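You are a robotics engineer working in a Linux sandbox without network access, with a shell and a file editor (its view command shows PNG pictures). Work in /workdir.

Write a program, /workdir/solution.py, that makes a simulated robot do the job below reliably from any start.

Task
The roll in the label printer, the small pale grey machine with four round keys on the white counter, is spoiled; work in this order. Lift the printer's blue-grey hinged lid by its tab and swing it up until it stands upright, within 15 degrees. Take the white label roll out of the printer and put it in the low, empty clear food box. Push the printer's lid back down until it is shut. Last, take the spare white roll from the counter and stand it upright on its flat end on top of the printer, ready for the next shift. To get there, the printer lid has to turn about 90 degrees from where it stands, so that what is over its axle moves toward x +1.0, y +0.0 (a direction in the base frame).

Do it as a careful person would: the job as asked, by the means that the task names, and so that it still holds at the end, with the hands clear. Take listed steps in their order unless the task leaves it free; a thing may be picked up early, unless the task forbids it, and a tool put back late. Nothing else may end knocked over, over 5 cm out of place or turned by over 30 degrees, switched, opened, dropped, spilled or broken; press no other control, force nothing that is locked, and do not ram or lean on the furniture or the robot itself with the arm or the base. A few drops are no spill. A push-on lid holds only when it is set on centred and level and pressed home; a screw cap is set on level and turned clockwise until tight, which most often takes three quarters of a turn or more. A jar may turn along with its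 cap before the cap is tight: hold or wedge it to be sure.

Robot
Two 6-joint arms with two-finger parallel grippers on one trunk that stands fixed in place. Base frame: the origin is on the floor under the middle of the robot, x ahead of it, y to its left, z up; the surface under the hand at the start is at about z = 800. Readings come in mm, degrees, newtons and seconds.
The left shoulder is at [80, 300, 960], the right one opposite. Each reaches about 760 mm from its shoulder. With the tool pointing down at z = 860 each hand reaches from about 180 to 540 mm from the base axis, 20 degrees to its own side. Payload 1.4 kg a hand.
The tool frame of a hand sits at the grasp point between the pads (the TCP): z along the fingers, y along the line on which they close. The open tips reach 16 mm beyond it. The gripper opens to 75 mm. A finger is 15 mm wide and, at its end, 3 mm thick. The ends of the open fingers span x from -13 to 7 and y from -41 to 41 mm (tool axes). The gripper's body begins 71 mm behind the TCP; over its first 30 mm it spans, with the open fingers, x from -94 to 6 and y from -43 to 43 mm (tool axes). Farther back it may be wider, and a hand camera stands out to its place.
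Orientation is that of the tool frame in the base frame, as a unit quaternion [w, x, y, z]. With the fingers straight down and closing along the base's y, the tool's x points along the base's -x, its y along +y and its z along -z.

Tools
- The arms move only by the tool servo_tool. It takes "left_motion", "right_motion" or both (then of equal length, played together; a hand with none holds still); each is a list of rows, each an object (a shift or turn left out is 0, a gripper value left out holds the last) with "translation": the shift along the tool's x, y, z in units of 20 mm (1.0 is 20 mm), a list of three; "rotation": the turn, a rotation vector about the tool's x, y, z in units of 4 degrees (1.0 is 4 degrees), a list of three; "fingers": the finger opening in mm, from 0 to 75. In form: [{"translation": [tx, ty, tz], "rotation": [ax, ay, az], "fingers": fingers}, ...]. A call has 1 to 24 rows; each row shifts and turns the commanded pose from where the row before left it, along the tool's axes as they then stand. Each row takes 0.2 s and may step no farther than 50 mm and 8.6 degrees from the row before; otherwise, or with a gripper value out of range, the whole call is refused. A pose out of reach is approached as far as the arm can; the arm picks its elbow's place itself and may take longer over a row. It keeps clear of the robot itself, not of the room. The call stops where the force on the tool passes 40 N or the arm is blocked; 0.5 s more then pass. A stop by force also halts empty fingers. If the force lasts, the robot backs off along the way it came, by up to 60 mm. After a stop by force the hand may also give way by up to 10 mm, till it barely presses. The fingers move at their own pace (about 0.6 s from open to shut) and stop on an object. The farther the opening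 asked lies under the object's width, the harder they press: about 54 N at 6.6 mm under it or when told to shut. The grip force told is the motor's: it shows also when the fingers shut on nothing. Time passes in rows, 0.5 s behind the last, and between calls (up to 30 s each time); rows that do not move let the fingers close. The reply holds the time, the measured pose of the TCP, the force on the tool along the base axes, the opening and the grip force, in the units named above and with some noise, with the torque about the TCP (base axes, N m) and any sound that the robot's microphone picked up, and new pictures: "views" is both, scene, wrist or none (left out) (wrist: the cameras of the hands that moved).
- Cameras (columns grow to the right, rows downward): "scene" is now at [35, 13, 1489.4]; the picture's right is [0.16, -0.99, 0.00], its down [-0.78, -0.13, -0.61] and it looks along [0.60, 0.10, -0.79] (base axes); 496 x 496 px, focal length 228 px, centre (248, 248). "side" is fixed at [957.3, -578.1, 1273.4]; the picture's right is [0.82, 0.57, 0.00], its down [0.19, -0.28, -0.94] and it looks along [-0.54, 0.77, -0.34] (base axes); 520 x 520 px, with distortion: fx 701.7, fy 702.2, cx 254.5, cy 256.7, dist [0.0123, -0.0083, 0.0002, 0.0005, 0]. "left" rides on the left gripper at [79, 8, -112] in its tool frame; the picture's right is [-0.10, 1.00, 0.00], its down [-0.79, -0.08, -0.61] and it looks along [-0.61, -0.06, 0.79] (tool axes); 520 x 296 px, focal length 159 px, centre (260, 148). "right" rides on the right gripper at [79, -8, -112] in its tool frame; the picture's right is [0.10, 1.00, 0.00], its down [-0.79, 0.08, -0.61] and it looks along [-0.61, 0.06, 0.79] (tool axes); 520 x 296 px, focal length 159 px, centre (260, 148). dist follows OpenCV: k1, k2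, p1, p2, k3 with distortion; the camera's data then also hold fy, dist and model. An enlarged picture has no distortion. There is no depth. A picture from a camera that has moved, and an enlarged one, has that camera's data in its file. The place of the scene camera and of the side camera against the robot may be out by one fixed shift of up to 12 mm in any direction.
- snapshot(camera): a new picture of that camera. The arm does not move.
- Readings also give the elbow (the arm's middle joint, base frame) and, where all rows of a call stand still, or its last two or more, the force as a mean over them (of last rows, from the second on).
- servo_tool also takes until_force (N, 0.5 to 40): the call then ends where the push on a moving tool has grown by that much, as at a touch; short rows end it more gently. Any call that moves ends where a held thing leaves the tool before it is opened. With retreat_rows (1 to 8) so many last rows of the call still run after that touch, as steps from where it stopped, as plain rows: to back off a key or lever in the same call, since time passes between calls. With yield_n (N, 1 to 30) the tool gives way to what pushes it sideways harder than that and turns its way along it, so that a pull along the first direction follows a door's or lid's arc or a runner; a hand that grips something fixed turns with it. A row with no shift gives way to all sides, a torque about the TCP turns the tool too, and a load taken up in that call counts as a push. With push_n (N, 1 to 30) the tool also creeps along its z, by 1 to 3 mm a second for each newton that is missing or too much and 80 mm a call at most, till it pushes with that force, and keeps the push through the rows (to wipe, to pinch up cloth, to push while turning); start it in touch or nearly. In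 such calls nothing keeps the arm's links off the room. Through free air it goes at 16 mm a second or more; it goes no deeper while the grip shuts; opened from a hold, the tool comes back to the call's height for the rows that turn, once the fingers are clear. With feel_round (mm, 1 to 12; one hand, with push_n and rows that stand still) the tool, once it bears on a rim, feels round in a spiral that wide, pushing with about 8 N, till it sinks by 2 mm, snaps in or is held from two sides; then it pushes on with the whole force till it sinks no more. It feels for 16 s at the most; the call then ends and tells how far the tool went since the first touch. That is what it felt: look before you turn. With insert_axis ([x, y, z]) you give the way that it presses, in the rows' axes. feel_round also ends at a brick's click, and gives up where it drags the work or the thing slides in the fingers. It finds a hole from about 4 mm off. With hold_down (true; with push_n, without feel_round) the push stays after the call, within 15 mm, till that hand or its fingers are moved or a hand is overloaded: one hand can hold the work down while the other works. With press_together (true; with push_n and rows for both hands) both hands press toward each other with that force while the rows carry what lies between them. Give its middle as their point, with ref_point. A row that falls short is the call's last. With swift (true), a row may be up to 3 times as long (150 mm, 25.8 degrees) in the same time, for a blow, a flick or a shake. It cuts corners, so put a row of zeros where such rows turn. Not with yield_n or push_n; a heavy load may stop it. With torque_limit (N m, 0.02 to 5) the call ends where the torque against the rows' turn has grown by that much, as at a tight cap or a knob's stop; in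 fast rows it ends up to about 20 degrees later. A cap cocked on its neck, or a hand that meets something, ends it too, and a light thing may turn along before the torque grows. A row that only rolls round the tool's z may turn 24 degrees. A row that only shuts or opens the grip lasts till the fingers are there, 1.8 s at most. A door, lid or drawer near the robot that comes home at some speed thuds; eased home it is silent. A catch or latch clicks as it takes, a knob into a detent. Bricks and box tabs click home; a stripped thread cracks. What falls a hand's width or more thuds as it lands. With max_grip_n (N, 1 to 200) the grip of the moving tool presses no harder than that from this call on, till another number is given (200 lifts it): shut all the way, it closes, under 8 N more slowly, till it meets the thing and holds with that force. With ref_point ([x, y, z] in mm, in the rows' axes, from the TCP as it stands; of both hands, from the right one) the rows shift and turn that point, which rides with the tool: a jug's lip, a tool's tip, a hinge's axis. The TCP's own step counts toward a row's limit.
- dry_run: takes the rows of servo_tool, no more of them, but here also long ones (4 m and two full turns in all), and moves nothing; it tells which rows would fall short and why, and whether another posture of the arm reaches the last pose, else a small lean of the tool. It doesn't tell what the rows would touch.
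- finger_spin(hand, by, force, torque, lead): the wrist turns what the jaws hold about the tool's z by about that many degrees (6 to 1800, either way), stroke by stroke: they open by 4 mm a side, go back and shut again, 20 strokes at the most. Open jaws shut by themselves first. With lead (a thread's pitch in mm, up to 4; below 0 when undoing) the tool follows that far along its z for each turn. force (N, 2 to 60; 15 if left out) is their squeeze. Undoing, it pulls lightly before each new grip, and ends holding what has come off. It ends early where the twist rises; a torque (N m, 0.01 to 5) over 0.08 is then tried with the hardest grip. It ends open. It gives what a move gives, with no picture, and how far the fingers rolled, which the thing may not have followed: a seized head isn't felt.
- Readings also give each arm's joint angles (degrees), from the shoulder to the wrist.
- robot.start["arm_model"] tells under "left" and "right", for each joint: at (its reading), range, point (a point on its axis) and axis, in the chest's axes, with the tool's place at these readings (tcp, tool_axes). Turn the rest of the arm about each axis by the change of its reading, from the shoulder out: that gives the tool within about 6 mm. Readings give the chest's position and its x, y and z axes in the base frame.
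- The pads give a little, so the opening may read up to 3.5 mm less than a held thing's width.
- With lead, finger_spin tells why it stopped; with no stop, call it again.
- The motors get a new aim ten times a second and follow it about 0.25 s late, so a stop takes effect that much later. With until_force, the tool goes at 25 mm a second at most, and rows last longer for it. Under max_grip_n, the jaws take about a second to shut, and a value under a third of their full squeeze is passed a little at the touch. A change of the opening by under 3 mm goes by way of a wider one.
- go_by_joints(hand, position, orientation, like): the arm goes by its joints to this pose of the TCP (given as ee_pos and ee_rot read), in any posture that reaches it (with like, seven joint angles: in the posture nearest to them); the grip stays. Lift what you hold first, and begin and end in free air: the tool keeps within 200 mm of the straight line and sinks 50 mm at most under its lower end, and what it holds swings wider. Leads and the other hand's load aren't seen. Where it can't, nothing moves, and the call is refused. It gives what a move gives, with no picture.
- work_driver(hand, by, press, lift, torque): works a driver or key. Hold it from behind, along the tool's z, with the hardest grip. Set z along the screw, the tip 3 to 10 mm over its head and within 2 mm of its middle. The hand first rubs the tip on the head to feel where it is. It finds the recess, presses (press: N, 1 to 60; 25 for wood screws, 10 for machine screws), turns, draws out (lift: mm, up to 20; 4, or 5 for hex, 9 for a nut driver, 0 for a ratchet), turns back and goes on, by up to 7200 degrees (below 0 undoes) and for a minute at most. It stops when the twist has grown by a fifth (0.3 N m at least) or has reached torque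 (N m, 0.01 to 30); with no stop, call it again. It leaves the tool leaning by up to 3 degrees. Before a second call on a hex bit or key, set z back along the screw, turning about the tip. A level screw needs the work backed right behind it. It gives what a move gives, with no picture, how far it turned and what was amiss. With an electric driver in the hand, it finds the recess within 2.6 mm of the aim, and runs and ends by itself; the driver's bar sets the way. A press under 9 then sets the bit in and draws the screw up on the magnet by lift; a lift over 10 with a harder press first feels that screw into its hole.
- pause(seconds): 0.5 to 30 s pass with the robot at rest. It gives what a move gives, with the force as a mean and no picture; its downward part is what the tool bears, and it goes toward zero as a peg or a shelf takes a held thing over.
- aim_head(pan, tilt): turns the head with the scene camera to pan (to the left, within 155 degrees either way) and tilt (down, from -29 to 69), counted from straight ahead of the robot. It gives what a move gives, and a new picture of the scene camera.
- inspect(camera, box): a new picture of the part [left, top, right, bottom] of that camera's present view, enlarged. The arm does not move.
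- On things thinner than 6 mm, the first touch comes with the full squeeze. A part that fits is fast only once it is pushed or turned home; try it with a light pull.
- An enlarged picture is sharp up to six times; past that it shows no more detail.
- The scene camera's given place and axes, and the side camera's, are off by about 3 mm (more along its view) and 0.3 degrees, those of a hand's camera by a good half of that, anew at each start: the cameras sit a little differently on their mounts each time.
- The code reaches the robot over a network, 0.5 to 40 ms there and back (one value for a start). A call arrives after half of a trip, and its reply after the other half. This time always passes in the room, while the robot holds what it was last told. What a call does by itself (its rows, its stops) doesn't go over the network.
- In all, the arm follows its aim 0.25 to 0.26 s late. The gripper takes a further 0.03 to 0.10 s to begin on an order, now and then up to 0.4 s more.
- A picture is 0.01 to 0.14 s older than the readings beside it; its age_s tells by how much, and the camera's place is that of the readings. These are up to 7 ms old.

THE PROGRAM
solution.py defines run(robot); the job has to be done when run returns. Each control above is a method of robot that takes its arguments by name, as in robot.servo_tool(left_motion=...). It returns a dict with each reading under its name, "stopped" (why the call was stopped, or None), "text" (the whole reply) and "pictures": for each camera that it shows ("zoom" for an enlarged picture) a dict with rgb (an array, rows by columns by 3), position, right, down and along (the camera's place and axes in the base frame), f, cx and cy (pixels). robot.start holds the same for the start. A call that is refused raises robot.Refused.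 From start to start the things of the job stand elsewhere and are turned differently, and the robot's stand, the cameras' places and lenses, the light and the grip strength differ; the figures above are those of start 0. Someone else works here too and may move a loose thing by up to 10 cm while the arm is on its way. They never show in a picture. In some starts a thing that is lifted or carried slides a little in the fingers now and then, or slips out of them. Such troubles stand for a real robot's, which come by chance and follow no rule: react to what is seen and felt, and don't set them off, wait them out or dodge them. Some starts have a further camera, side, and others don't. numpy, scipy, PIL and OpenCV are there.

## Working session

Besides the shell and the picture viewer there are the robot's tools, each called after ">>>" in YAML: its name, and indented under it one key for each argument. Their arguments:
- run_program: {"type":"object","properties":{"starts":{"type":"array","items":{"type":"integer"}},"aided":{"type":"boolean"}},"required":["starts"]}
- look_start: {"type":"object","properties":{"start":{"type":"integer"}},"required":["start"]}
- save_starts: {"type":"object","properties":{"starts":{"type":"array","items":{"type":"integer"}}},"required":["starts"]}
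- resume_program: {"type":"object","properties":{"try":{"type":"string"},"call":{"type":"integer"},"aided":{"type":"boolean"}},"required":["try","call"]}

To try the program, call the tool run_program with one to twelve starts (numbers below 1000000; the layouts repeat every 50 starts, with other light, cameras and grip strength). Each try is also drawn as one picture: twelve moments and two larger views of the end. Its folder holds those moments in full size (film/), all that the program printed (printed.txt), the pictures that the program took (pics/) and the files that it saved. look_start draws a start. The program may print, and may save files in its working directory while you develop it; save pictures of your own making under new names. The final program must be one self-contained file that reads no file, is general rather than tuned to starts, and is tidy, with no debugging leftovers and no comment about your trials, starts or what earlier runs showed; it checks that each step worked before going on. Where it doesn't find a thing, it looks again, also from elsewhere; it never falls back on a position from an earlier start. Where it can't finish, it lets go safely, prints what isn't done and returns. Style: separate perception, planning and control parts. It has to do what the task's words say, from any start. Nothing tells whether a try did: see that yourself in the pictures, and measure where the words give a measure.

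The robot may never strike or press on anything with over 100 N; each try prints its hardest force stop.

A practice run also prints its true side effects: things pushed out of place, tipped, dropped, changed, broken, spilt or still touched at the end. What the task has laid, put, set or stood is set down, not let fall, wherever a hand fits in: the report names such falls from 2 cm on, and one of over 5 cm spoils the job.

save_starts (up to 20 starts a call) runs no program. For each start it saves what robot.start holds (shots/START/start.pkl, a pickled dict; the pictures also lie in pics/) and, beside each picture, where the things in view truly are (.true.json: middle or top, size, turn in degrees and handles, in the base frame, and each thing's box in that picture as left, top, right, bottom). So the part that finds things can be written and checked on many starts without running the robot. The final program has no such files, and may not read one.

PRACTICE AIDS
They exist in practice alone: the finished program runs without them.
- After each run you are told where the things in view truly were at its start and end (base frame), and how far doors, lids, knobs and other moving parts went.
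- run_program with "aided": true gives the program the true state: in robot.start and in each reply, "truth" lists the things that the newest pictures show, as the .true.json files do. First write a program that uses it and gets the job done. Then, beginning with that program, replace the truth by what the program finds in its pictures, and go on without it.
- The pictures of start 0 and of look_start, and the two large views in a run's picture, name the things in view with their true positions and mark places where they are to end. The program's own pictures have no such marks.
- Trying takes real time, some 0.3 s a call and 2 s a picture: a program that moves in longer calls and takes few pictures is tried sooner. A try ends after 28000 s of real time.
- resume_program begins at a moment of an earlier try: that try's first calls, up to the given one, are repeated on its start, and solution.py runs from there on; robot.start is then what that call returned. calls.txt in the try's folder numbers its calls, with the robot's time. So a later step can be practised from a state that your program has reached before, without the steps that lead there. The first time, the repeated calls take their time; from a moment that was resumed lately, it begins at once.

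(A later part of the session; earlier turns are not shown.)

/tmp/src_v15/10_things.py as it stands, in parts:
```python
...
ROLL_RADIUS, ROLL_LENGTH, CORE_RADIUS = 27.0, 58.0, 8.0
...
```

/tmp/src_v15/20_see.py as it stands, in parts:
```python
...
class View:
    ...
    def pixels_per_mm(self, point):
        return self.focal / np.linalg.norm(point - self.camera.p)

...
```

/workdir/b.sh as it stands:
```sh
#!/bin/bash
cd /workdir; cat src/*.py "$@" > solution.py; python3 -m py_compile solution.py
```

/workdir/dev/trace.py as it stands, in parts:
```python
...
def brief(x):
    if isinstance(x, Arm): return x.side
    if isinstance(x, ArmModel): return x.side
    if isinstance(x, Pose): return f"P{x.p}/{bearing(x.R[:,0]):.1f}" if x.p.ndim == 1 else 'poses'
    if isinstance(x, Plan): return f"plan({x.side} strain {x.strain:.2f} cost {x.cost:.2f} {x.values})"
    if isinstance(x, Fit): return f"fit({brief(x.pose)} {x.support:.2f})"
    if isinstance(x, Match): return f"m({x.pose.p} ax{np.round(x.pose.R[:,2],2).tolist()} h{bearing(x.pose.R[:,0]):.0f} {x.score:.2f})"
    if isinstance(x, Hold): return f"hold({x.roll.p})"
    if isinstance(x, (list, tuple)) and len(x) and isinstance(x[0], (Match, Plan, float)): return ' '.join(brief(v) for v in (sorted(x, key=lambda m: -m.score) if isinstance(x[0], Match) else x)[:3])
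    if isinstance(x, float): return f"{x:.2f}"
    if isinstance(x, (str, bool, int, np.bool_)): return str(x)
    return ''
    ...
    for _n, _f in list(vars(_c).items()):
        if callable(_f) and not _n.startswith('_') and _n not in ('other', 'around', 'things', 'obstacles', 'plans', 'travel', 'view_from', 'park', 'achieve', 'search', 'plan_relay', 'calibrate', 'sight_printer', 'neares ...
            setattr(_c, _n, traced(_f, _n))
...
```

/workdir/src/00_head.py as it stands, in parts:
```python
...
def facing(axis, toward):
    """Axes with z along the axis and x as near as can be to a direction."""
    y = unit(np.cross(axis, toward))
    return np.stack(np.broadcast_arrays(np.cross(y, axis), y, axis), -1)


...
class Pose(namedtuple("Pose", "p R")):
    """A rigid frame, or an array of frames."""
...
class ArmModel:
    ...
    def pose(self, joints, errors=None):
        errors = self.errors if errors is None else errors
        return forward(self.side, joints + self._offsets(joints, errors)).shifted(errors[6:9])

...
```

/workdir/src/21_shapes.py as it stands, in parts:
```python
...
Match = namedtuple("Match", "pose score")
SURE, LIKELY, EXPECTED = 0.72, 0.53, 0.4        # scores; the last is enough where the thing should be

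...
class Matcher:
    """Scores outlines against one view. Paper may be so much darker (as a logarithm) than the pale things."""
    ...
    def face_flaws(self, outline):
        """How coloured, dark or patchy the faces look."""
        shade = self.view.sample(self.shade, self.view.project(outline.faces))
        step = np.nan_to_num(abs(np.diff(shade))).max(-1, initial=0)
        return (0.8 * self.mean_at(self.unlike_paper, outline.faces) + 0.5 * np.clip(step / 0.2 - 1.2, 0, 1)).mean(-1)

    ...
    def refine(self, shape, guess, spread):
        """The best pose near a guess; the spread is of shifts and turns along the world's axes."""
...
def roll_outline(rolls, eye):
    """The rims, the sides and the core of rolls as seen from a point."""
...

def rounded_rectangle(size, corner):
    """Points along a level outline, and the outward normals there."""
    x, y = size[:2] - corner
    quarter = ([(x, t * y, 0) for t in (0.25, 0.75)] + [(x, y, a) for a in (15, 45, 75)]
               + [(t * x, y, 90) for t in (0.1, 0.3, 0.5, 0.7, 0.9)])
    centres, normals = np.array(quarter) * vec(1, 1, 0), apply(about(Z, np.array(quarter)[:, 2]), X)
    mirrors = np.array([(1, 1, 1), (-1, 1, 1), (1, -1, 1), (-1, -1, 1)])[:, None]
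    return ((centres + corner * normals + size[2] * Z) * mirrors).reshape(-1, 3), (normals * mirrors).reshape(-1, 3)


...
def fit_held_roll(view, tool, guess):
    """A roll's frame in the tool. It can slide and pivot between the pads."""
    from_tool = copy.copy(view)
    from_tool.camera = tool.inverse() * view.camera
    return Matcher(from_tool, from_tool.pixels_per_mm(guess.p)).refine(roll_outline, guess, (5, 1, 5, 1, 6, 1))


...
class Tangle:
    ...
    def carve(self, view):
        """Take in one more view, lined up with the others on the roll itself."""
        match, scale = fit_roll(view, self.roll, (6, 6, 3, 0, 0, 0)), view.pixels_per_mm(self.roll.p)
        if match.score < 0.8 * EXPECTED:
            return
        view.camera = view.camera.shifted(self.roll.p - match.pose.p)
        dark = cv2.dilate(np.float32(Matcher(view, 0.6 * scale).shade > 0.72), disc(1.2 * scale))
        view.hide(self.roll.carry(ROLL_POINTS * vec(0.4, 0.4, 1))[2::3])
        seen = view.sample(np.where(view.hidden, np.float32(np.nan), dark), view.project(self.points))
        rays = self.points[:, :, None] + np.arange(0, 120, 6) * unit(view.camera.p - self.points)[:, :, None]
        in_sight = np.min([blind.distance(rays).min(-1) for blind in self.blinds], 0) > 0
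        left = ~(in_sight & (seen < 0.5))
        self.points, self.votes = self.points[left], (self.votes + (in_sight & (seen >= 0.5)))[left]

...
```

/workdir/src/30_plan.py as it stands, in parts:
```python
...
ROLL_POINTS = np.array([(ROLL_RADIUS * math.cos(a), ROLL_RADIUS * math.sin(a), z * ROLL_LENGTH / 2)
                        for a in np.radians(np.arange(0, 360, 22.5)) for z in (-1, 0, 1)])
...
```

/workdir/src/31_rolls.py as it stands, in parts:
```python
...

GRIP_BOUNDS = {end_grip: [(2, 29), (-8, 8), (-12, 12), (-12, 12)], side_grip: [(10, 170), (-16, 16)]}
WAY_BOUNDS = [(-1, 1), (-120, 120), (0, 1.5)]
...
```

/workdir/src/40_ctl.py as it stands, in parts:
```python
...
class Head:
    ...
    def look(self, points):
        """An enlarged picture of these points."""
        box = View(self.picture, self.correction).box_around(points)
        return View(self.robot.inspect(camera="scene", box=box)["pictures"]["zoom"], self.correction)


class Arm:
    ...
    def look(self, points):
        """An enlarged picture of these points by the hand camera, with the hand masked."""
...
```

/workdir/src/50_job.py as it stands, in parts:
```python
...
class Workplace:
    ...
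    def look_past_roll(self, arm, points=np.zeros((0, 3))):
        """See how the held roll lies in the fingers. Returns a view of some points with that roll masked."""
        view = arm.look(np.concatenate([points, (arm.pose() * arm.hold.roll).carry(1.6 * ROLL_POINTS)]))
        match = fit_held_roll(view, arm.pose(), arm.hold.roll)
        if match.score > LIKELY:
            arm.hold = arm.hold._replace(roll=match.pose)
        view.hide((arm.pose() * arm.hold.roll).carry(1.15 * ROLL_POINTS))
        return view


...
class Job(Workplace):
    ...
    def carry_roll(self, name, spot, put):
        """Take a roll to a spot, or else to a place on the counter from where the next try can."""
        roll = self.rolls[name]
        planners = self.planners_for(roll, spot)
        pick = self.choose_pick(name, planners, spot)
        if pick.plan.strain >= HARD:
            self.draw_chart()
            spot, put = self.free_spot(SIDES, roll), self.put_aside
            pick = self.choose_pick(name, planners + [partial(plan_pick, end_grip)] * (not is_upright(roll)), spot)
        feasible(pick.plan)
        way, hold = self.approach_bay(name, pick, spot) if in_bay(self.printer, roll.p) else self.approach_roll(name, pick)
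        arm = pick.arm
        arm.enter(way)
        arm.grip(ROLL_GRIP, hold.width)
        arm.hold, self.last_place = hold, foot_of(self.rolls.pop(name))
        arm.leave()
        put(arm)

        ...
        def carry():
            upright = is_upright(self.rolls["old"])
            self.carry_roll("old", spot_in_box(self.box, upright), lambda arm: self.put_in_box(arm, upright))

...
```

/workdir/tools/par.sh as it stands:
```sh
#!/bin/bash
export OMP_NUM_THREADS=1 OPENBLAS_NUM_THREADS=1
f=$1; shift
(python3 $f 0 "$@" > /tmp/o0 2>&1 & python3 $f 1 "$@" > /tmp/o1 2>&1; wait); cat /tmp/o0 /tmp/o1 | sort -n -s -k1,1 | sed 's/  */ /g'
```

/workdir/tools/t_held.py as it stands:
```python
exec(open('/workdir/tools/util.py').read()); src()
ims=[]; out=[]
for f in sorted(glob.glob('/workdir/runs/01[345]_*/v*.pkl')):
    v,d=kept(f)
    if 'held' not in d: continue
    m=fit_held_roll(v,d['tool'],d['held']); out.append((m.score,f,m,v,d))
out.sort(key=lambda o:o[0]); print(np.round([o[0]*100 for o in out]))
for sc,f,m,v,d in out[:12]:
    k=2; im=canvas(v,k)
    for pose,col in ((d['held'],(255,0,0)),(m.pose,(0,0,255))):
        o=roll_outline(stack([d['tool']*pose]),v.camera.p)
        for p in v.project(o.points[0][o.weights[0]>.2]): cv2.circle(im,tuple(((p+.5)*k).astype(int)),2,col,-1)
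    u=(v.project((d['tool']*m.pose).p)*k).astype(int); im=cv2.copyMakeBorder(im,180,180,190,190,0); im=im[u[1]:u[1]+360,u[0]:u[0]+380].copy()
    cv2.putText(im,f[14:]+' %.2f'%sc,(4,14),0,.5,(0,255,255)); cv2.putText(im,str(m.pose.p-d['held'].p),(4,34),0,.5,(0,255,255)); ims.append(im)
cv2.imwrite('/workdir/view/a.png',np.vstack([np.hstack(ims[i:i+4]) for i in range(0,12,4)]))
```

View /workdir/view/a.png

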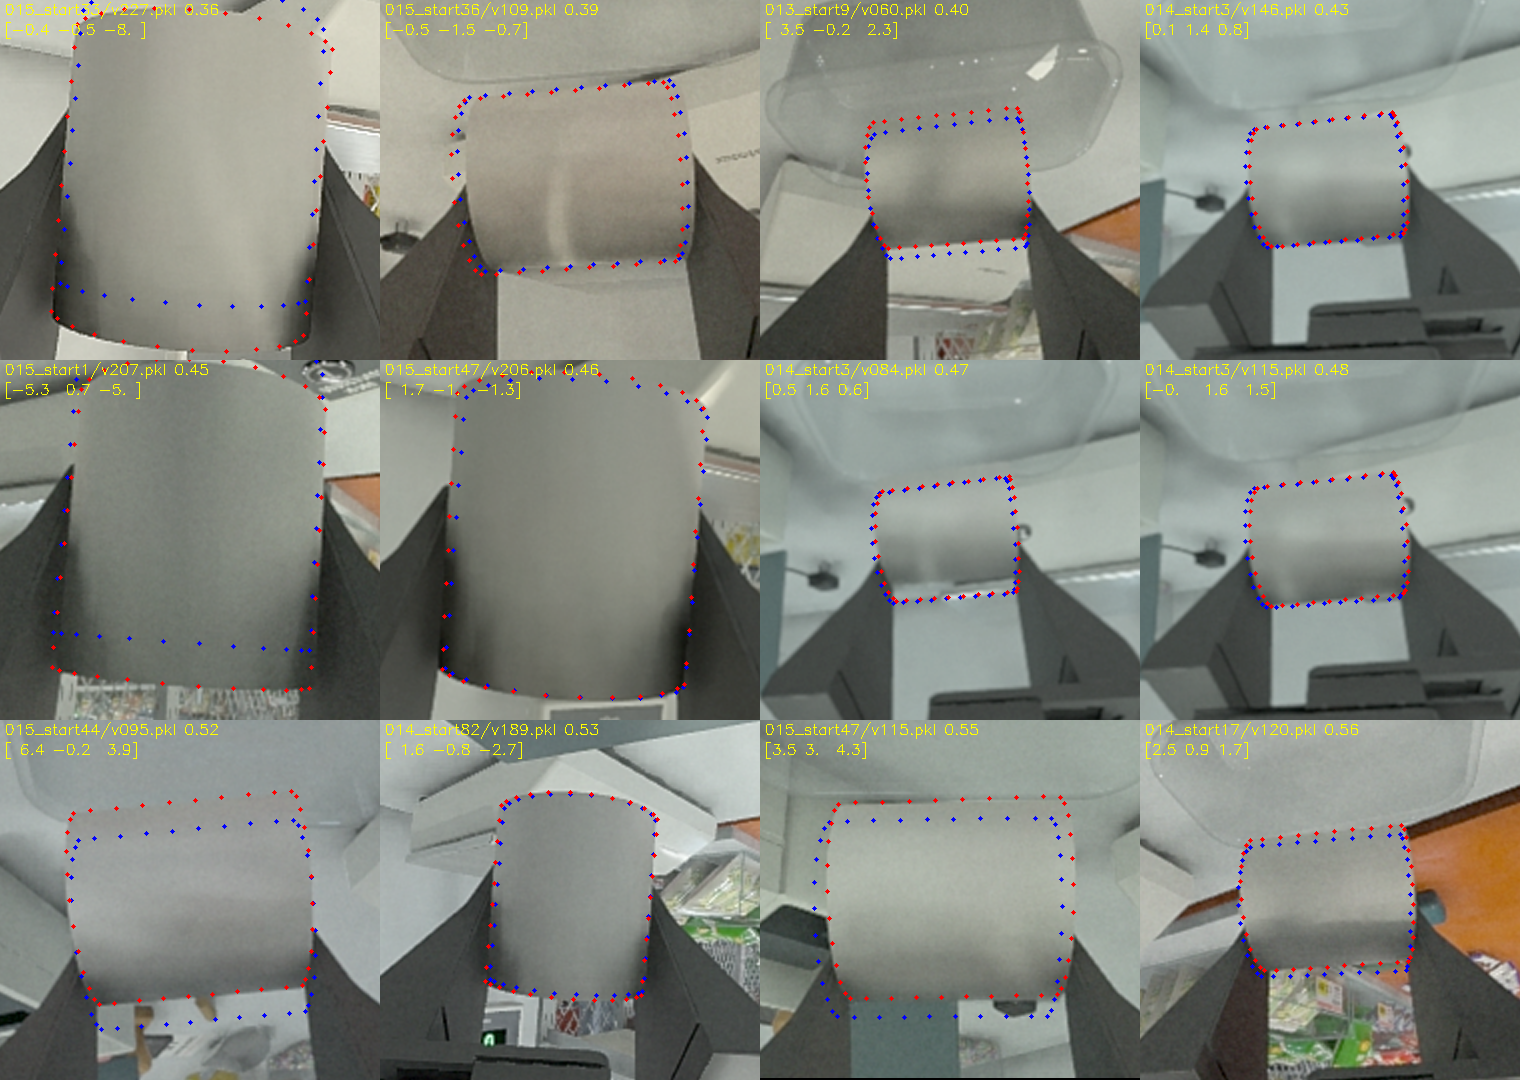

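```bash
cd /workdir && python3 - <<'E'
p='src/21_shapes.py'; s=open(p).read()
s=s.replace('''    return Matcher(from_tool, from_tool.pixels_per_mm(guess.p)).refine(roll_outline, guess, (5, 1, 5, 1, 6, 1))
''','''    matcher = Matcher(from_tool, from_tool.pixels_per_mm(guess.p), darkest=2.0)
    return matcher.refine(lambda *seen: roll_outline(*seen)._replace(faces=np.zeros((1, 1, 1, 3))), guess, (5, 1, 5, 1, 6, 1))
''')
s=s.replace('''    matcher = Matcher(from_tool, from_tool.pixels_per_mm(guess.p), darkest=2.0)
    return matcher.refine(lambda *seen: roll_outline(*seen)._replace(faces=np.zeros((1, 1, 1, 3))), guess, (5, 1, 5, 1, 6, 1))
''','''    matcher = Matcher(from_tool, from_tool.pixels_per_mm(guess.p))
    return matcher.refine(shaded_roll_outline, guess, (5, 1, 5, 1, 6, 1))
''')
s=s.replace('''def rounded_rectangle(''','''def shaded_roll_outline(rolls, eye):
    """For a roll in the shade of the fingers, whose faces tell nothing."""
    return roll_outline(rolls, eye)._replace(faces=None)


def rounded_rectangle(''')
s=s.replace('''        """How coloured, dark or patchy the faces look."""
''','''        """How coloured, dark or patchy the faces look."""
        if outline.faces is None:
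            return 0.0
''')
open(p,'w').write(s)
p='src/50_job.py'; s=open(p).read()
s=s.replace('''.carry(1.6 * ROLL_POINTS)]))
        match = fit_held_roll(view, arm.pose(), arm.hold.roll)
        if match.score > LIKELY:''','''.carry(1.9 * ROLL_POINTS)]))
        match = fit_held_roll(view, arm.pose(), arm.hold.roll)
        if match.score > EXPECTED:''')
s=s.replace("arm.hold, self.last_place = hold, foot_of","arm.hold, self.last_place = squared(hold), foot_of")
open(p,'w').write(s)
p='src/31_rolls.py'; s=open(p).read()
s=s.replace('''GRIP_BOUNDS = {''','''def squared(hold):
    """The pads square up a roll that they take by its ends."""
    return hold._replace(roll=Pose(hold.roll.p, facing(Y, Z))) if hold.width == ROLL_LENGTH else hold


GRIP_BOUNDS = {''')
open(p,'w').write(s)
p='dev/trace.py'; s=open(p).read()
s=s.replace("'way_down', 'displacement',","'way_down', 'planners_for', 'displacement',")
s=s.replace("    if isinstance(x, float): return","    if isinstance(x, np.ndarray) and x.ndim == 2: return f'{len(x)}pts'\n    if isinstance(x, Pick): return ''\n    if isinstance(x, float): return")
s=s.replace("    if isinstance(x, Hold):","    if isinstance(x, Pick): return ''\n    if isinstance(x, Hold):")
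open(p,'w').write(s)
E
python3 tools/t_held.py; sed -n 1,107p tools/mock.py | grep -n "Job\.\|Workplace\.\|job\." | head -30
```

```text
[40. 44. 46. 46. 47. 48. 50. 50. 53. 54. 56. 57. 57. 57. 57. 57. 58. 58. 59. 60. 61. 62. 65. 66. 67. 67. 69. 70. 70. 70. 72. 77. 79. 82. 86. 87. 91. 92. 99. 99.]
25:            s.t+=0.2*len(rows)+.55; a=W.job.arms[side]
78:_sc=Job.swing_cage
80:Job.swing_cage=sc
81:_i=Job.__init__
83:Job.__init__=ini
107:    print(lay,txt,'grips',W.grips,'cpu %.0f robot %.0f'%(time.time()-t,r.t),'moved %.0f'%(W.job.displacement() if W.job.home else 0),' '.join(x for x in NOTES if txt!='Done.' or not x[-2:] in ('.0','.1','.2','.3') or '1.' in x),flush=True)
```

View /workdir/view/a.png

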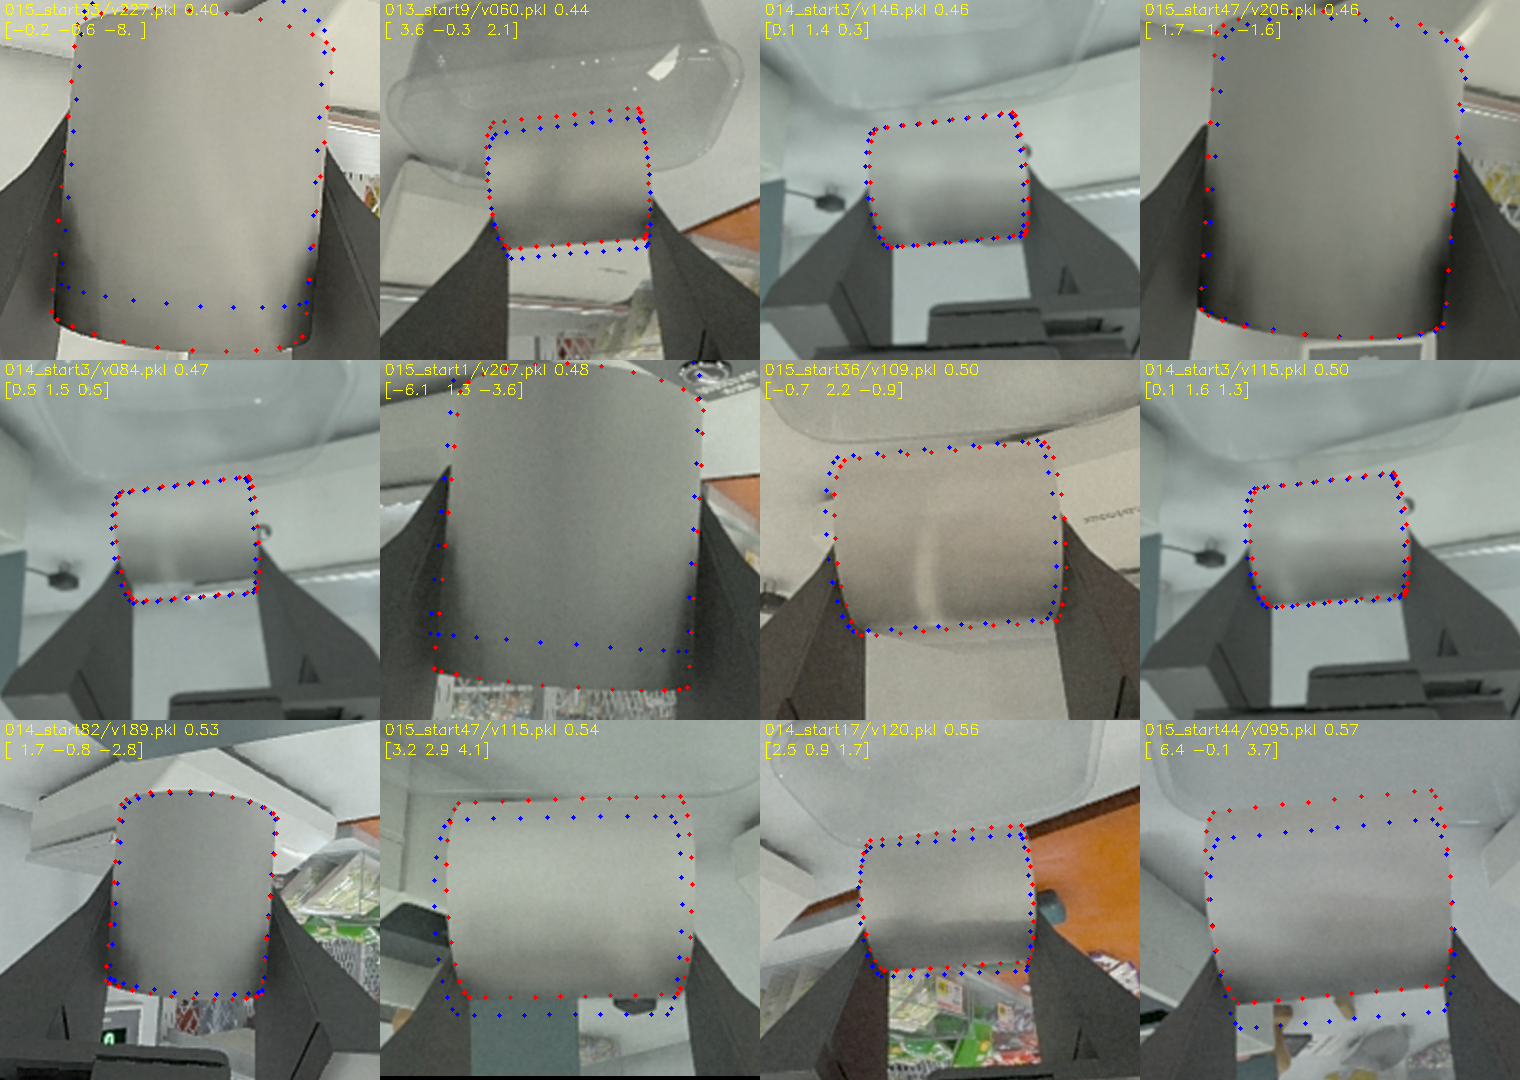

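```bash
cd /workdir && python3 - <<'E'
p='src/21_shapes.py'; s=open(p).read()
s=s.replace("SURE, LIKELY, EXPECTED = 0.72, 0.53, 0.4        # scores; the last is enough where the thing should be","SURE, LIKELY = 0.72, 0.53           # scores that end a search\nEXPECTED, KNOWN = 0.42, 0.3         # scores that will do where the thing should be, or is known to be")
s=s.replace("0.8 * EXPECTED","KNOWN")
open(p,'w').write(s)
p='src/50_job.py'; s=open(p).read()
s=s.replace('''        if match.score > EXPECTED:
            arm.hold''','''        if match.score > KNOWN:
            arm.hold''')
open(p,'w').write(s)
E
sed -n 55,107p tools/mock.py
```

```text
Arm.look=lambda s,p:FakeView(s.pose().at(HAND_CAMERA))
def search_panel(v,r): return W.printer
def fit_panel(v,g,s): return Fit(W.printer,1.,np.eye(6)*.1)
def lid_angle(v,p): return float(W.lid),2.
def find_box(v,c,r,ok): return [Match(W.box,.8)] if (abs(W.box.p-c)[:2]<r).all() and ok(stack([W.box]))[0] else []
def fit_box(v,g): return Match(W.box,.8)
def find_rolls(v,c,r,ok): return [Match(p,.8) for n,p in W.rolls.items() if (abs(p.p-c)[:2]<r).all() and abs(foot_of(p)[2]-c[2])<9 and ok(stack([p]))[0]]
def find_roll_in_bay(v,P): return [Match(P*CRADLE,1.)] if in_bay(P,W.rolls['old'].p) else []
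def fit_roll(v,g,s): return Match(g,.8 if min(r.gap(g)[0] for r in W.rolls.values())<8 else .1)
def fit_held_roll(v,t,g): return Match(g,.8)
ArmModel.learn=lambda s,*a:s.sightings.append(0)
_C=Chart
class Chart(_C):
    def __init__(s,view,known):
        s.x,s.y=np.meshgrid(s.ORIGIN[0]+s.CELL*np.arange(170),s.ORIGIN[1]+s.CELL*np.arange(320)); eye=vec(35,0,1489)
        def paint(L):
            im=np.zeros(s.x.shape,np.uint8)
            for c in L:
                g=eye+(c-eye)*((800-eye[2])/(c[:,2:]-eye[2])); cv2.fillConvexPoly(im,cv2.convexHull(((g[:,:2]-s.ORIGIN)/4).astype(np.int32)),1)
            return im>0
        st=vec(*W.T['rubber stamp']['centre'][:2],800)
        cl=paint([st+block_corners((-16,-31,0),(16,31,25)),st+block_corners((-13,-13,0),(13,13,78)),st+block_corners((-72,-195,0),(135,-85,16)),st+block_corners((-245,-650,0),(78,-325,4))]); cov=paint(known); counter=s.x>st[0]-270
        s.clear=4*cv2.distanceTransform(np.uint8(~cl|cov),cv2.DIST_L2,5); s.room=4*cv2.distanceTransform(np.uint8(~cl&counter&~cov),cv2.DIST_L2,5)
_sc=Job.swing_cage
def sc(s,arm,plan,goal): _sc(s,arm,plan,goal); W.lid=goal if goal>20 else 0.
Job.swing_cage=sc
_i=Job.__init__
def ini(s,r): _i(s,r); W.job=s
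Job.__init__=ini
NOTES=[]
def noted(f,n):
    def g(*a,**k):
        r=f(*a,**k); p=r if isinstance(r,Plan) else r[0]
        if n!='transit' and n!='look' or p.strain>.75: NOTES.append(f'{n}:{p.side[0]}{p.strain:.1f}'.replace('0.','.'))
        return r
    return g
for n in list(globals()):
    if n.startswith('plan_'): globals()[n]=noted(globals()[n],n[5:])
part=int(sys.argv[1]); mode=sys.argv[3] if len(sys.argv)>3 else ''
lays=eval(sys.argv[2])
for lay in list(lays)[part::2]:
    T=W.T=truth(lay); W.printer=true_P(lay); W.lid=0.; b=T['sample box']; W.box=standing(*b['centre'][:2],800,b['yaw']); W.held=W.tab=W.drop=None; W.grips=0
    W.rolls={'old':W.printer*CRADLE,'spare':resting_rolls(*T['label roll']['centre'][:2],800)}; rng=np.random.default_rng(lay)
    if mode:
        for _ in range(999):
            c=(W.rolls['spare'].p if mode=='spare' else (W.printer.at(CRADLE.p)+W.box.p)/2)+rng.normal(size=3)*60
            if c[0]>T['rubber stamp']['centre'][0]-245 and all(s.distance(vec(*c[:2],830)[:,None])[0]>35 for s in printer_solids(W.printer)+box_solids(W.box)) and not over_box(W.box,c) and not over_printer(W.printer,c): break
        W.drop=(mode,resting_rolls(*c[:2],800,rng.uniform(0,180) if rng.random()<.8 else None))
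    NOTES.clear(); t=time.time(); r=Robot(lay); out=io.StringIO()
    with contextlib.redirect_stdout(out): run(r)
    txt=out.getvalue().strip().replace('\n',' | ')[:400]
    if 'Stopped' in txt: print(lay,'rolls',{n:(p.p,W.printer.local(p.p)) for n,p in W.rolls.items()},'box',W.box.p)
    print(lay,txt,'grips',W.grips,'cpu %.0f robot %.0f'%(time.time()-t,r.t),'moved %.0f'%(W.job.displacement() if W.job.home else 0),' '.join(x for x in NOTES if txt!='Done.' or not x[-2:] in ('.0','.1','.2','.3') or '1.' in x),flush=True)
```

```bash
cd /workdir && sed -i 's/^_sc=Job.swing_cage/Workplace.cords_around=lambda s,r:[]\n_sc=Job.swing_cage/' tools/mock.py && tools/par.sh tools/mock.py "[49,44]" && ./b.sh dev/trace.py
```

```text
44 Done. grips 2 cpu 51 robot 222 moved 0 
49 Done. grips 2 cpu 51 robot 194 moved 0 pick:r1.5
```

>>> run_program:
  starts: [49,44,16,31]
  aided: true

```text
start 49: the program ran to its end; ended at 496 s after 236 calls; force stops 0; side effects: none; picture: runs/018_start49/film.png
truly, at the start (base frame, mm): printer lid middle [492.0, -6.0, 889.0], turned to -0.0 degrees (shut 0.0, open 105.0); sample box middle [578.0, 365.0, 830.0], turned 105.0 degrees; label roll middle [423.0, -134.0, 829.0], turned 23.0 degrees; label printer middle [475.0, 56.0, 842.0], turned -165.0 degrees; label printer cord middle [423.0, -126.0, 842.0]; sweets price key middle [441.0, 109.0, 887.0], slid to -0.0 (shut 0.0, open 2.0); rusk price key middle [477.0, 118.0, 887.0], slid to -0.0 (shut 0.0, open 2.0); print key middle [405.0, 99.0, 887.0], slid to -0.0 (shut 0.0, open 2.0); ink pad middle [600.0, -280.0, 808.0], turned -90.0 degrees; biscuit price key middle [514.0, 128.0, 887.0], slid to -0.0 (shut 0.0, open 2.0); label printer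 plug middle [475.0, -94.0, 821.0], turned -91.0 degrees; rubber stamp middle [600.0, -140.0, 839.0], turned -90.0 degrees; left counter drawer middle [520.0, 210.0, 645.0], slid to 0.0 (shut 0.0, open 380.0); shop scale tare button middle [696.0, 310.0, 864.0], slid to -0.0 (shut 0.0, open 2.0); old price card middle [697.0, -290.0, 800.0], turned -90.0 degrees; right counter drawer middle [520.0, -470.0, 645.0], slid to 0.0 (shut 0.0, open 380.0)
truly, at the end (base frame, mm): printer lid middle [497.0, -7.0, 889.0], turned to -0.0 degrees (shut 0.0, open 105.0); label roll middle [576.0, 360.0, 831.0], turned 13.0 degrees; sample box middle [578.0, 365.0, 830.0], turned 105.0 degrees; label roll middle [489.0, -7.0, 919.0], turned -44.0 degrees; label printer middle [478.0, 54.0, 842.0], turned -163.0 degrees; microfibre cloth middle [521.0, -631.0, 803.0], its own corners [[355.0, -461.0, 803.0], [353.0, -785.0, 804.0], [676.0, -793.0, 803.0], [678.0, -470.0, 805.0]], 100% lying open; scan key middle [515.0, 710.0, 829.0], slid to -0.0 (shut 0.0, open 2.0); print key middle [407.0, 95.0, 887.0], slid to -0.0 (shut 0.0, open 2.0); sweets price key middle [443.0, 106.0, 887.0], slid to -0.0 (shut 0.0, open 2.0); ink pad middle [600.0, -280.0, 808.0], turned -90.0 degrees; price checker middle [530.0, 710.0, 814.0], turned -90.0 degrees; rusk price key middle [478.0, 117.0, 887.0], slid to -0.0 (shut 0.0, open 2.0); label printer cord middle [492.0, -114.0, 863.0]; biscuit price key middle [514.0, 128.0, 887.0], slid to -0.0 (shut 0.0, open 2.0)
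truly, parts that move: printer lid turns from 0 (shut) to 105 (open) degrees: -0 at the start, -0 to 90.6 on the way, -0 at the end; sweets price key slides from 0 (shut) to 2 (open) mm: -0 at the start, -0 to -0 on the way, -0 at the end; rusk price key slides from 0 (shut) to 2 (open) mm: -0 at the start, -0 to -0 on the way, -0 at the end; print key slides from 0 (shut) to 2 (open) mm: -0 at the start, -0 to -0 on the way, -0 at the end; biscuit price key slides from 0 (shut) to 2 (open) mm: -0 at the start, -0 to -0 on the way, -0 at the end; left counter drawer slides from 0 (shut) to 380 (open) mm: 0 at the start, 0 to 0 on the way, 0 at the end; shop scale tare button slides from 0 (shut) to 2 (open) mm: -0 at the start, -0 to -0 on the way, -0 at the end; right counter drawer slides from 0 (shut) to 380 (open) mm: 0 at the start, 0 to 0 on the way, 0 at the end
Looking again: the left arm was stopped: stopped in row 21 (left hand): the held thing left the tool; the commanded pose is now the measured one.
Done.

start 44: the program ran to its end; ended at 389 s after 184 calls; force stops 0; side effects: none; picture: runs/018_start44/film.png
truly, at the start (base frame, mm): printer lid middle [514.0, -103.0, 889.0], turned to -0.0 degrees (shut 0.0, open 105.0); sample box middle [586.0, 236.0, 830.0], turned 11.0 degrees; label roll middle [440.0, -323.0, 829.0], turned 33.0 degrees; label printer middle [476.0, -51.0, 842.0], turned -143.0 degrees; label printer cord middle [469.0, -244.0, 844.0]; label printer plug middle [472.0, -244.0, 821.0], turned -90.0 degrees; print key middle [395.0, -37.0, 887.0], slid to -0.0 (shut 0.0, open 2.0); ink pad middle [650.0, -380.0, 808.0], turned -90.0 degrees; rubber stamp middle [650.0, -240.0, 839.0], turned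 -90.0 degrees; biscuit price key middle [485.0, 30.0, 887.0], slid to -0.0 (shut 0.0, open 2.0); sweets price key middle [425.0, -15.0, 887.0], slid to -0.0 (shut 0.0, open 2.0); rusk price key middle [455.0, 8.0, 887.0], slid to -0.0 (shut 0.0, open 2.0); left counter drawer middle [570.0, 110.0, 645.0], slid to 0.0 (shut 0.0, open 380.0); empty roll core middle [725.0, -195.0, 808.0], turned -150.0 degrees; scan key middle [565.0, 610.0, 829.0], slid to -0.0 (shut 0.0, open 2.0); shop scale tare button middle [746.0, 210.0, 864.0], slid to -0.0 (shut 0.0, open 2.0)
truly, at the end (base frame, mm): printer lid middle [514.0, -103.0, 889.0], turned to -0.0 degrees (shut 0.0, open 105.0); label roll middle [573.0, 238.0, 831.0], turned -69.0 degrees; sample box middle [586.0, 237.0, 830.0], turned 11.0 degrees; label roll middle [516.0, -99.0, 919.0], turned -5.0 degrees; label printer middle [476.0, -51.0, 842.0], turned -143.0 degrees; label printer cord middle [469.0, -244.0, 844.0]; label printer plug middle [472.0, -244.0, 821.0], turned -90.0 degrees; scan key middle [565.0, 610.0, 829.0], slid to -0.0 (shut 0.0, open 2.0); price checker middle [580.0, 610.0, 814.0], turned -90.0 degrees
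truly, parts that move: printer lid turns from 0 (shut) to 105 (open) degrees: -0 at the start, -0 to 91.5 on the way, -0 at the end; print key slides from 0 (shut) to 2 (open) mm: -0 at the start, -0 to -0 on the way, -0 at the end; biscuit price key slides from 0 (shut) to 2 (open) mm: -0 at the start, -0 to -0 on the way, -0 at the end; sweets price key slides from 0 (shut) to 2 (open) mm: -0 at the start, -0 to -0 on the way, -0 at the end; rusk price key slides from 0 (shut) to 2 (open) mm: -0 at the start, -0 to -0 on the way, -0 at the end; left counter drawer slides from 0 (shut) to 380 (open) mm: 0 at the start, 0 to 0 on the way, 0 at the end; scan key slides from 0 (shut) to 2 (open) mm: -0 at the start, -0 to -0 on the way, -0 at the end; shop scale tare button slides from 0 (shut) to 2 (open) mm: -0 at the start, -0 to -0 on the way, -0 at the end
Done.

start 16: the program ran to its end; ended at 345 s after 160 calls; force stops 0; side effects: none; picture: runs/018_start16/film.png
truly, at the start (base frame, mm): printer lid middle [488.0, -49.0, 889.0], turned to -0.0 degrees (shut 0.0, open 105.0); sample box middle [501.0, 275.0, 830.0], turned 141.0 degrees; label roll middle [440.0, -270.0, 829.0], turned 18.0 degrees; label printer middle [425.0, -33.0, 842.0], turned -104.0 degrees; label printer plug middle [506.0, -207.0, 821.0], turned -90.0 degrees; label printer cord middle [492.0, -157.0, 837.0]; ink pad middle [600.0, -280.0, 808.0], turned -90.0 degrees; print key middle [353.0, -73.0, 887.0], slid to -0.0 (shut 0.0, open 2.0); biscuit price key middle [381.0, 36.0, 887.0], slid to -0.0 (shut 0.0, open 2.0); rubber stamp middle [600.0, -140.0, 839.0], turned -90.0 degrees; sweets price key middle [363.0, -36.0, 887.0], slid to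 -0.0 (shut 0.0, open 2.0); left counter drawer middle [520.0, 210.0, 645.0], slid to 0.0 (shut 0.0, open 380.0); rusk price key middle [372.0, 0.0, 887.0], slid to -0.0 (shut 0.0, open 2.0); old price card middle [697.0, -290.0, 800.0], turned -90.0 degrees; right counter drawer middle [520.0, -470.0, 645.0], slid to 0.0 (shut 0.0, open 380.0); empty roll core middle [675.0, -95.0, 808.0], turned -150.0 degrees
truly, at the end (base frame, mm): printer lid middle [488.0, -49.0, 889.0], turned to -0.0 degrees (shut 0.0, open 105.0); label roll middle [497.0, 274.0, 831.0], turned 28.0 degrees; sample box middle [501.0, 275.0, 830.0], turned 141.0 degrees; label roll middle [488.0, -47.0, 919.0], turned 34.0 degrees; label printer middle [425.0, -33.0, 842.0], turned -104.0 degrees; microfibre cloth middle [521.0, -631.0, 803.0], its own corners [[355.0, -461.0, 803.0], [353.0, -785.0, 804.0], [676.0, -793.0, 803.0], [678.0, -470.0, 805.0]], 100% lying open; label printer plug middle [506.0, -207.0, 821.0], turned -90.0 degrees; print key middle [353.0, -73.0, 887.0], slid to -0.0 (shut 0.0, open 2.0); label printer cord middle [492.0, -157.0, 837.0]; scan key middle [515.0, 710.0, 829.0], slid to -0.0 (shut 0.0, open 2.0); ink pad middle [600.0, -280.0, 808.0], turned -90.0 degrees; price checker middle [530.0, 710.0, 814.0], turned -90.0 degrees; sweets price key middle [363.0, -36.0, 887.0], slid to -0.0 (shut 0.0, open 2.0)
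truly, parts that move: printer lid turns from 0 (shut) to 105 (open) degrees: -0 at the start, -0 to 89 on the way, -0 at the end; print key slides from 0 (shut) to 2 (open) mm: -0 at the start, -0 to -0 on the way, -0 at the end; biscuit price key slides from 0 (shut) to 2 (open) mm: -0 at the start, -0 to -0 on the way, -0 at the end; sweets price key slides from 0 (shut) to 2 (open) mm: -0 at the start, -0 to -0 on the way, -0 at the end; left counter drawer slides from 0 (shut) to 380 (open) mm: 0 at the start, 0 to 0 on the way, 0 at the end; rusk price key slides from 0 (shut) to 2 (open) mm: -0 at the start, -0 to -0 on the way, -0 at the end; right counter drawer slides from 0 (shut) to 380 (open) mm: 0 at the start, 0 to 0 on the way, 0 at the end; scan key slides from 0 (shut) to 2 (open) mm: -0 at the start, -0 to -0 on the way, -0 at the end
Done.

start 31: the program ran to its end; ended at 396 s after 187 calls; force stops 0; side effects: none; picture: runs/018_start31/film.png
truly, at the start (base frame, mm): printer lid middle [582.0, -37.0, 889.0], turned to -0.0 degrees (shut 0.0, open 105.0); sample box middle [630.0, 249.0, 830.0], turned 32.0 degrees; label roll middle [444.0, -309.0, 829.0], turned -105.0 degrees; label printer middle [530.0, 1.0, 842.0], turned -126.0 degrees; label printer cord middle [508.0, -157.0, 818.0]; label printer plug middle [567.0, -193.0, 821.0], turned -90.0 degrees; biscuit price key middle [515.0, 82.0, 887.0], slid to -0.0 (shut 0.0, open 2.0); rusk price key middle [493.0, 52.0, 887.0], slid to -0.0 (shut 0.0, open 2.0); sweets price key middle [471.0, 21.0, 887.0], slid to -0.0 (shut 0.0, open 2.0); print key middle [449.0, -9.0, 887.0], slid to -0.0 (shut 0.0, open 2.0); ink pad middle [700.0, -330.0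, 808.0], turned -90.0 degrees; rubber stamp middle [700.0, -190.0, 839.0], turned -90.0 degrees; left counter drawer middle [620.0, 160.0, 645.0], slid to 0.0 (shut 0.0, open 380.0); right counter drawer middle [620.0, -520.0, 645.0], slid to 0.0 (shut 0.0, open 380.0); shop scale tare button middle [796.0, 260.0, 864.0], slid to -0.0 (shut 0.0, open 2.0); old price card middle [797.0, -340.0, 800.0], turned -90.0 degrees
truly, at the end (base frame, mm): printer lid middle [582.0, -37.0, 889.0], turned to -0.0 degrees (shut 0.0, open 105.0); label roll middle [624.0, 246.0, 831.0], turned -51.0 degrees; sample box middle [630.0, 249.0, 830.0], turned 32.0 degrees; label roll middle [585.0, -33.0, 919.0], turned -93.0 degrees; label printer middle [530.0, 1.0, 842.0], turned -126.0 degrees; label printer cord middle [508.0, -157.0, 818.0]
truly, parts that move: printer lid turns from 0 (shut) to 105 (open) degrees: -0 at the start, -0 to 89.4 on the way, -0 at the end; biscuit price key slides from 0 (shut) to 2 (open) mm: -0 at the start, -0 to -0 on the way, -0 at the end; rusk price key slides from 0 (shut) to 2 (open) mm: -0 at the start, -0 to -0 on the way, -0 at the end; sweets price key slides from 0 (shut) to 2 (open) mm: -0 at the start, -0 to -0 on the way, -0 at the end; print key slides from 0 (shut) to 2 (open) mm: -0 at the start, -0 to -0 on the way, -0 at the end; left counter drawer slides from 0 (shut) to 380 (open) mm: 0 at the start, 0 to 0 on the way, 0 at the end; right counter drawer slides from 0 (shut) to 380 (open) mm: 0 at the start, 0 to 0 on the way, 0 at the end; shop scale tare button slides from 0 (shut) to 2 (open) mm: -0 at the start, -0 to -0 on the way, -0 at the end
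Done.
```

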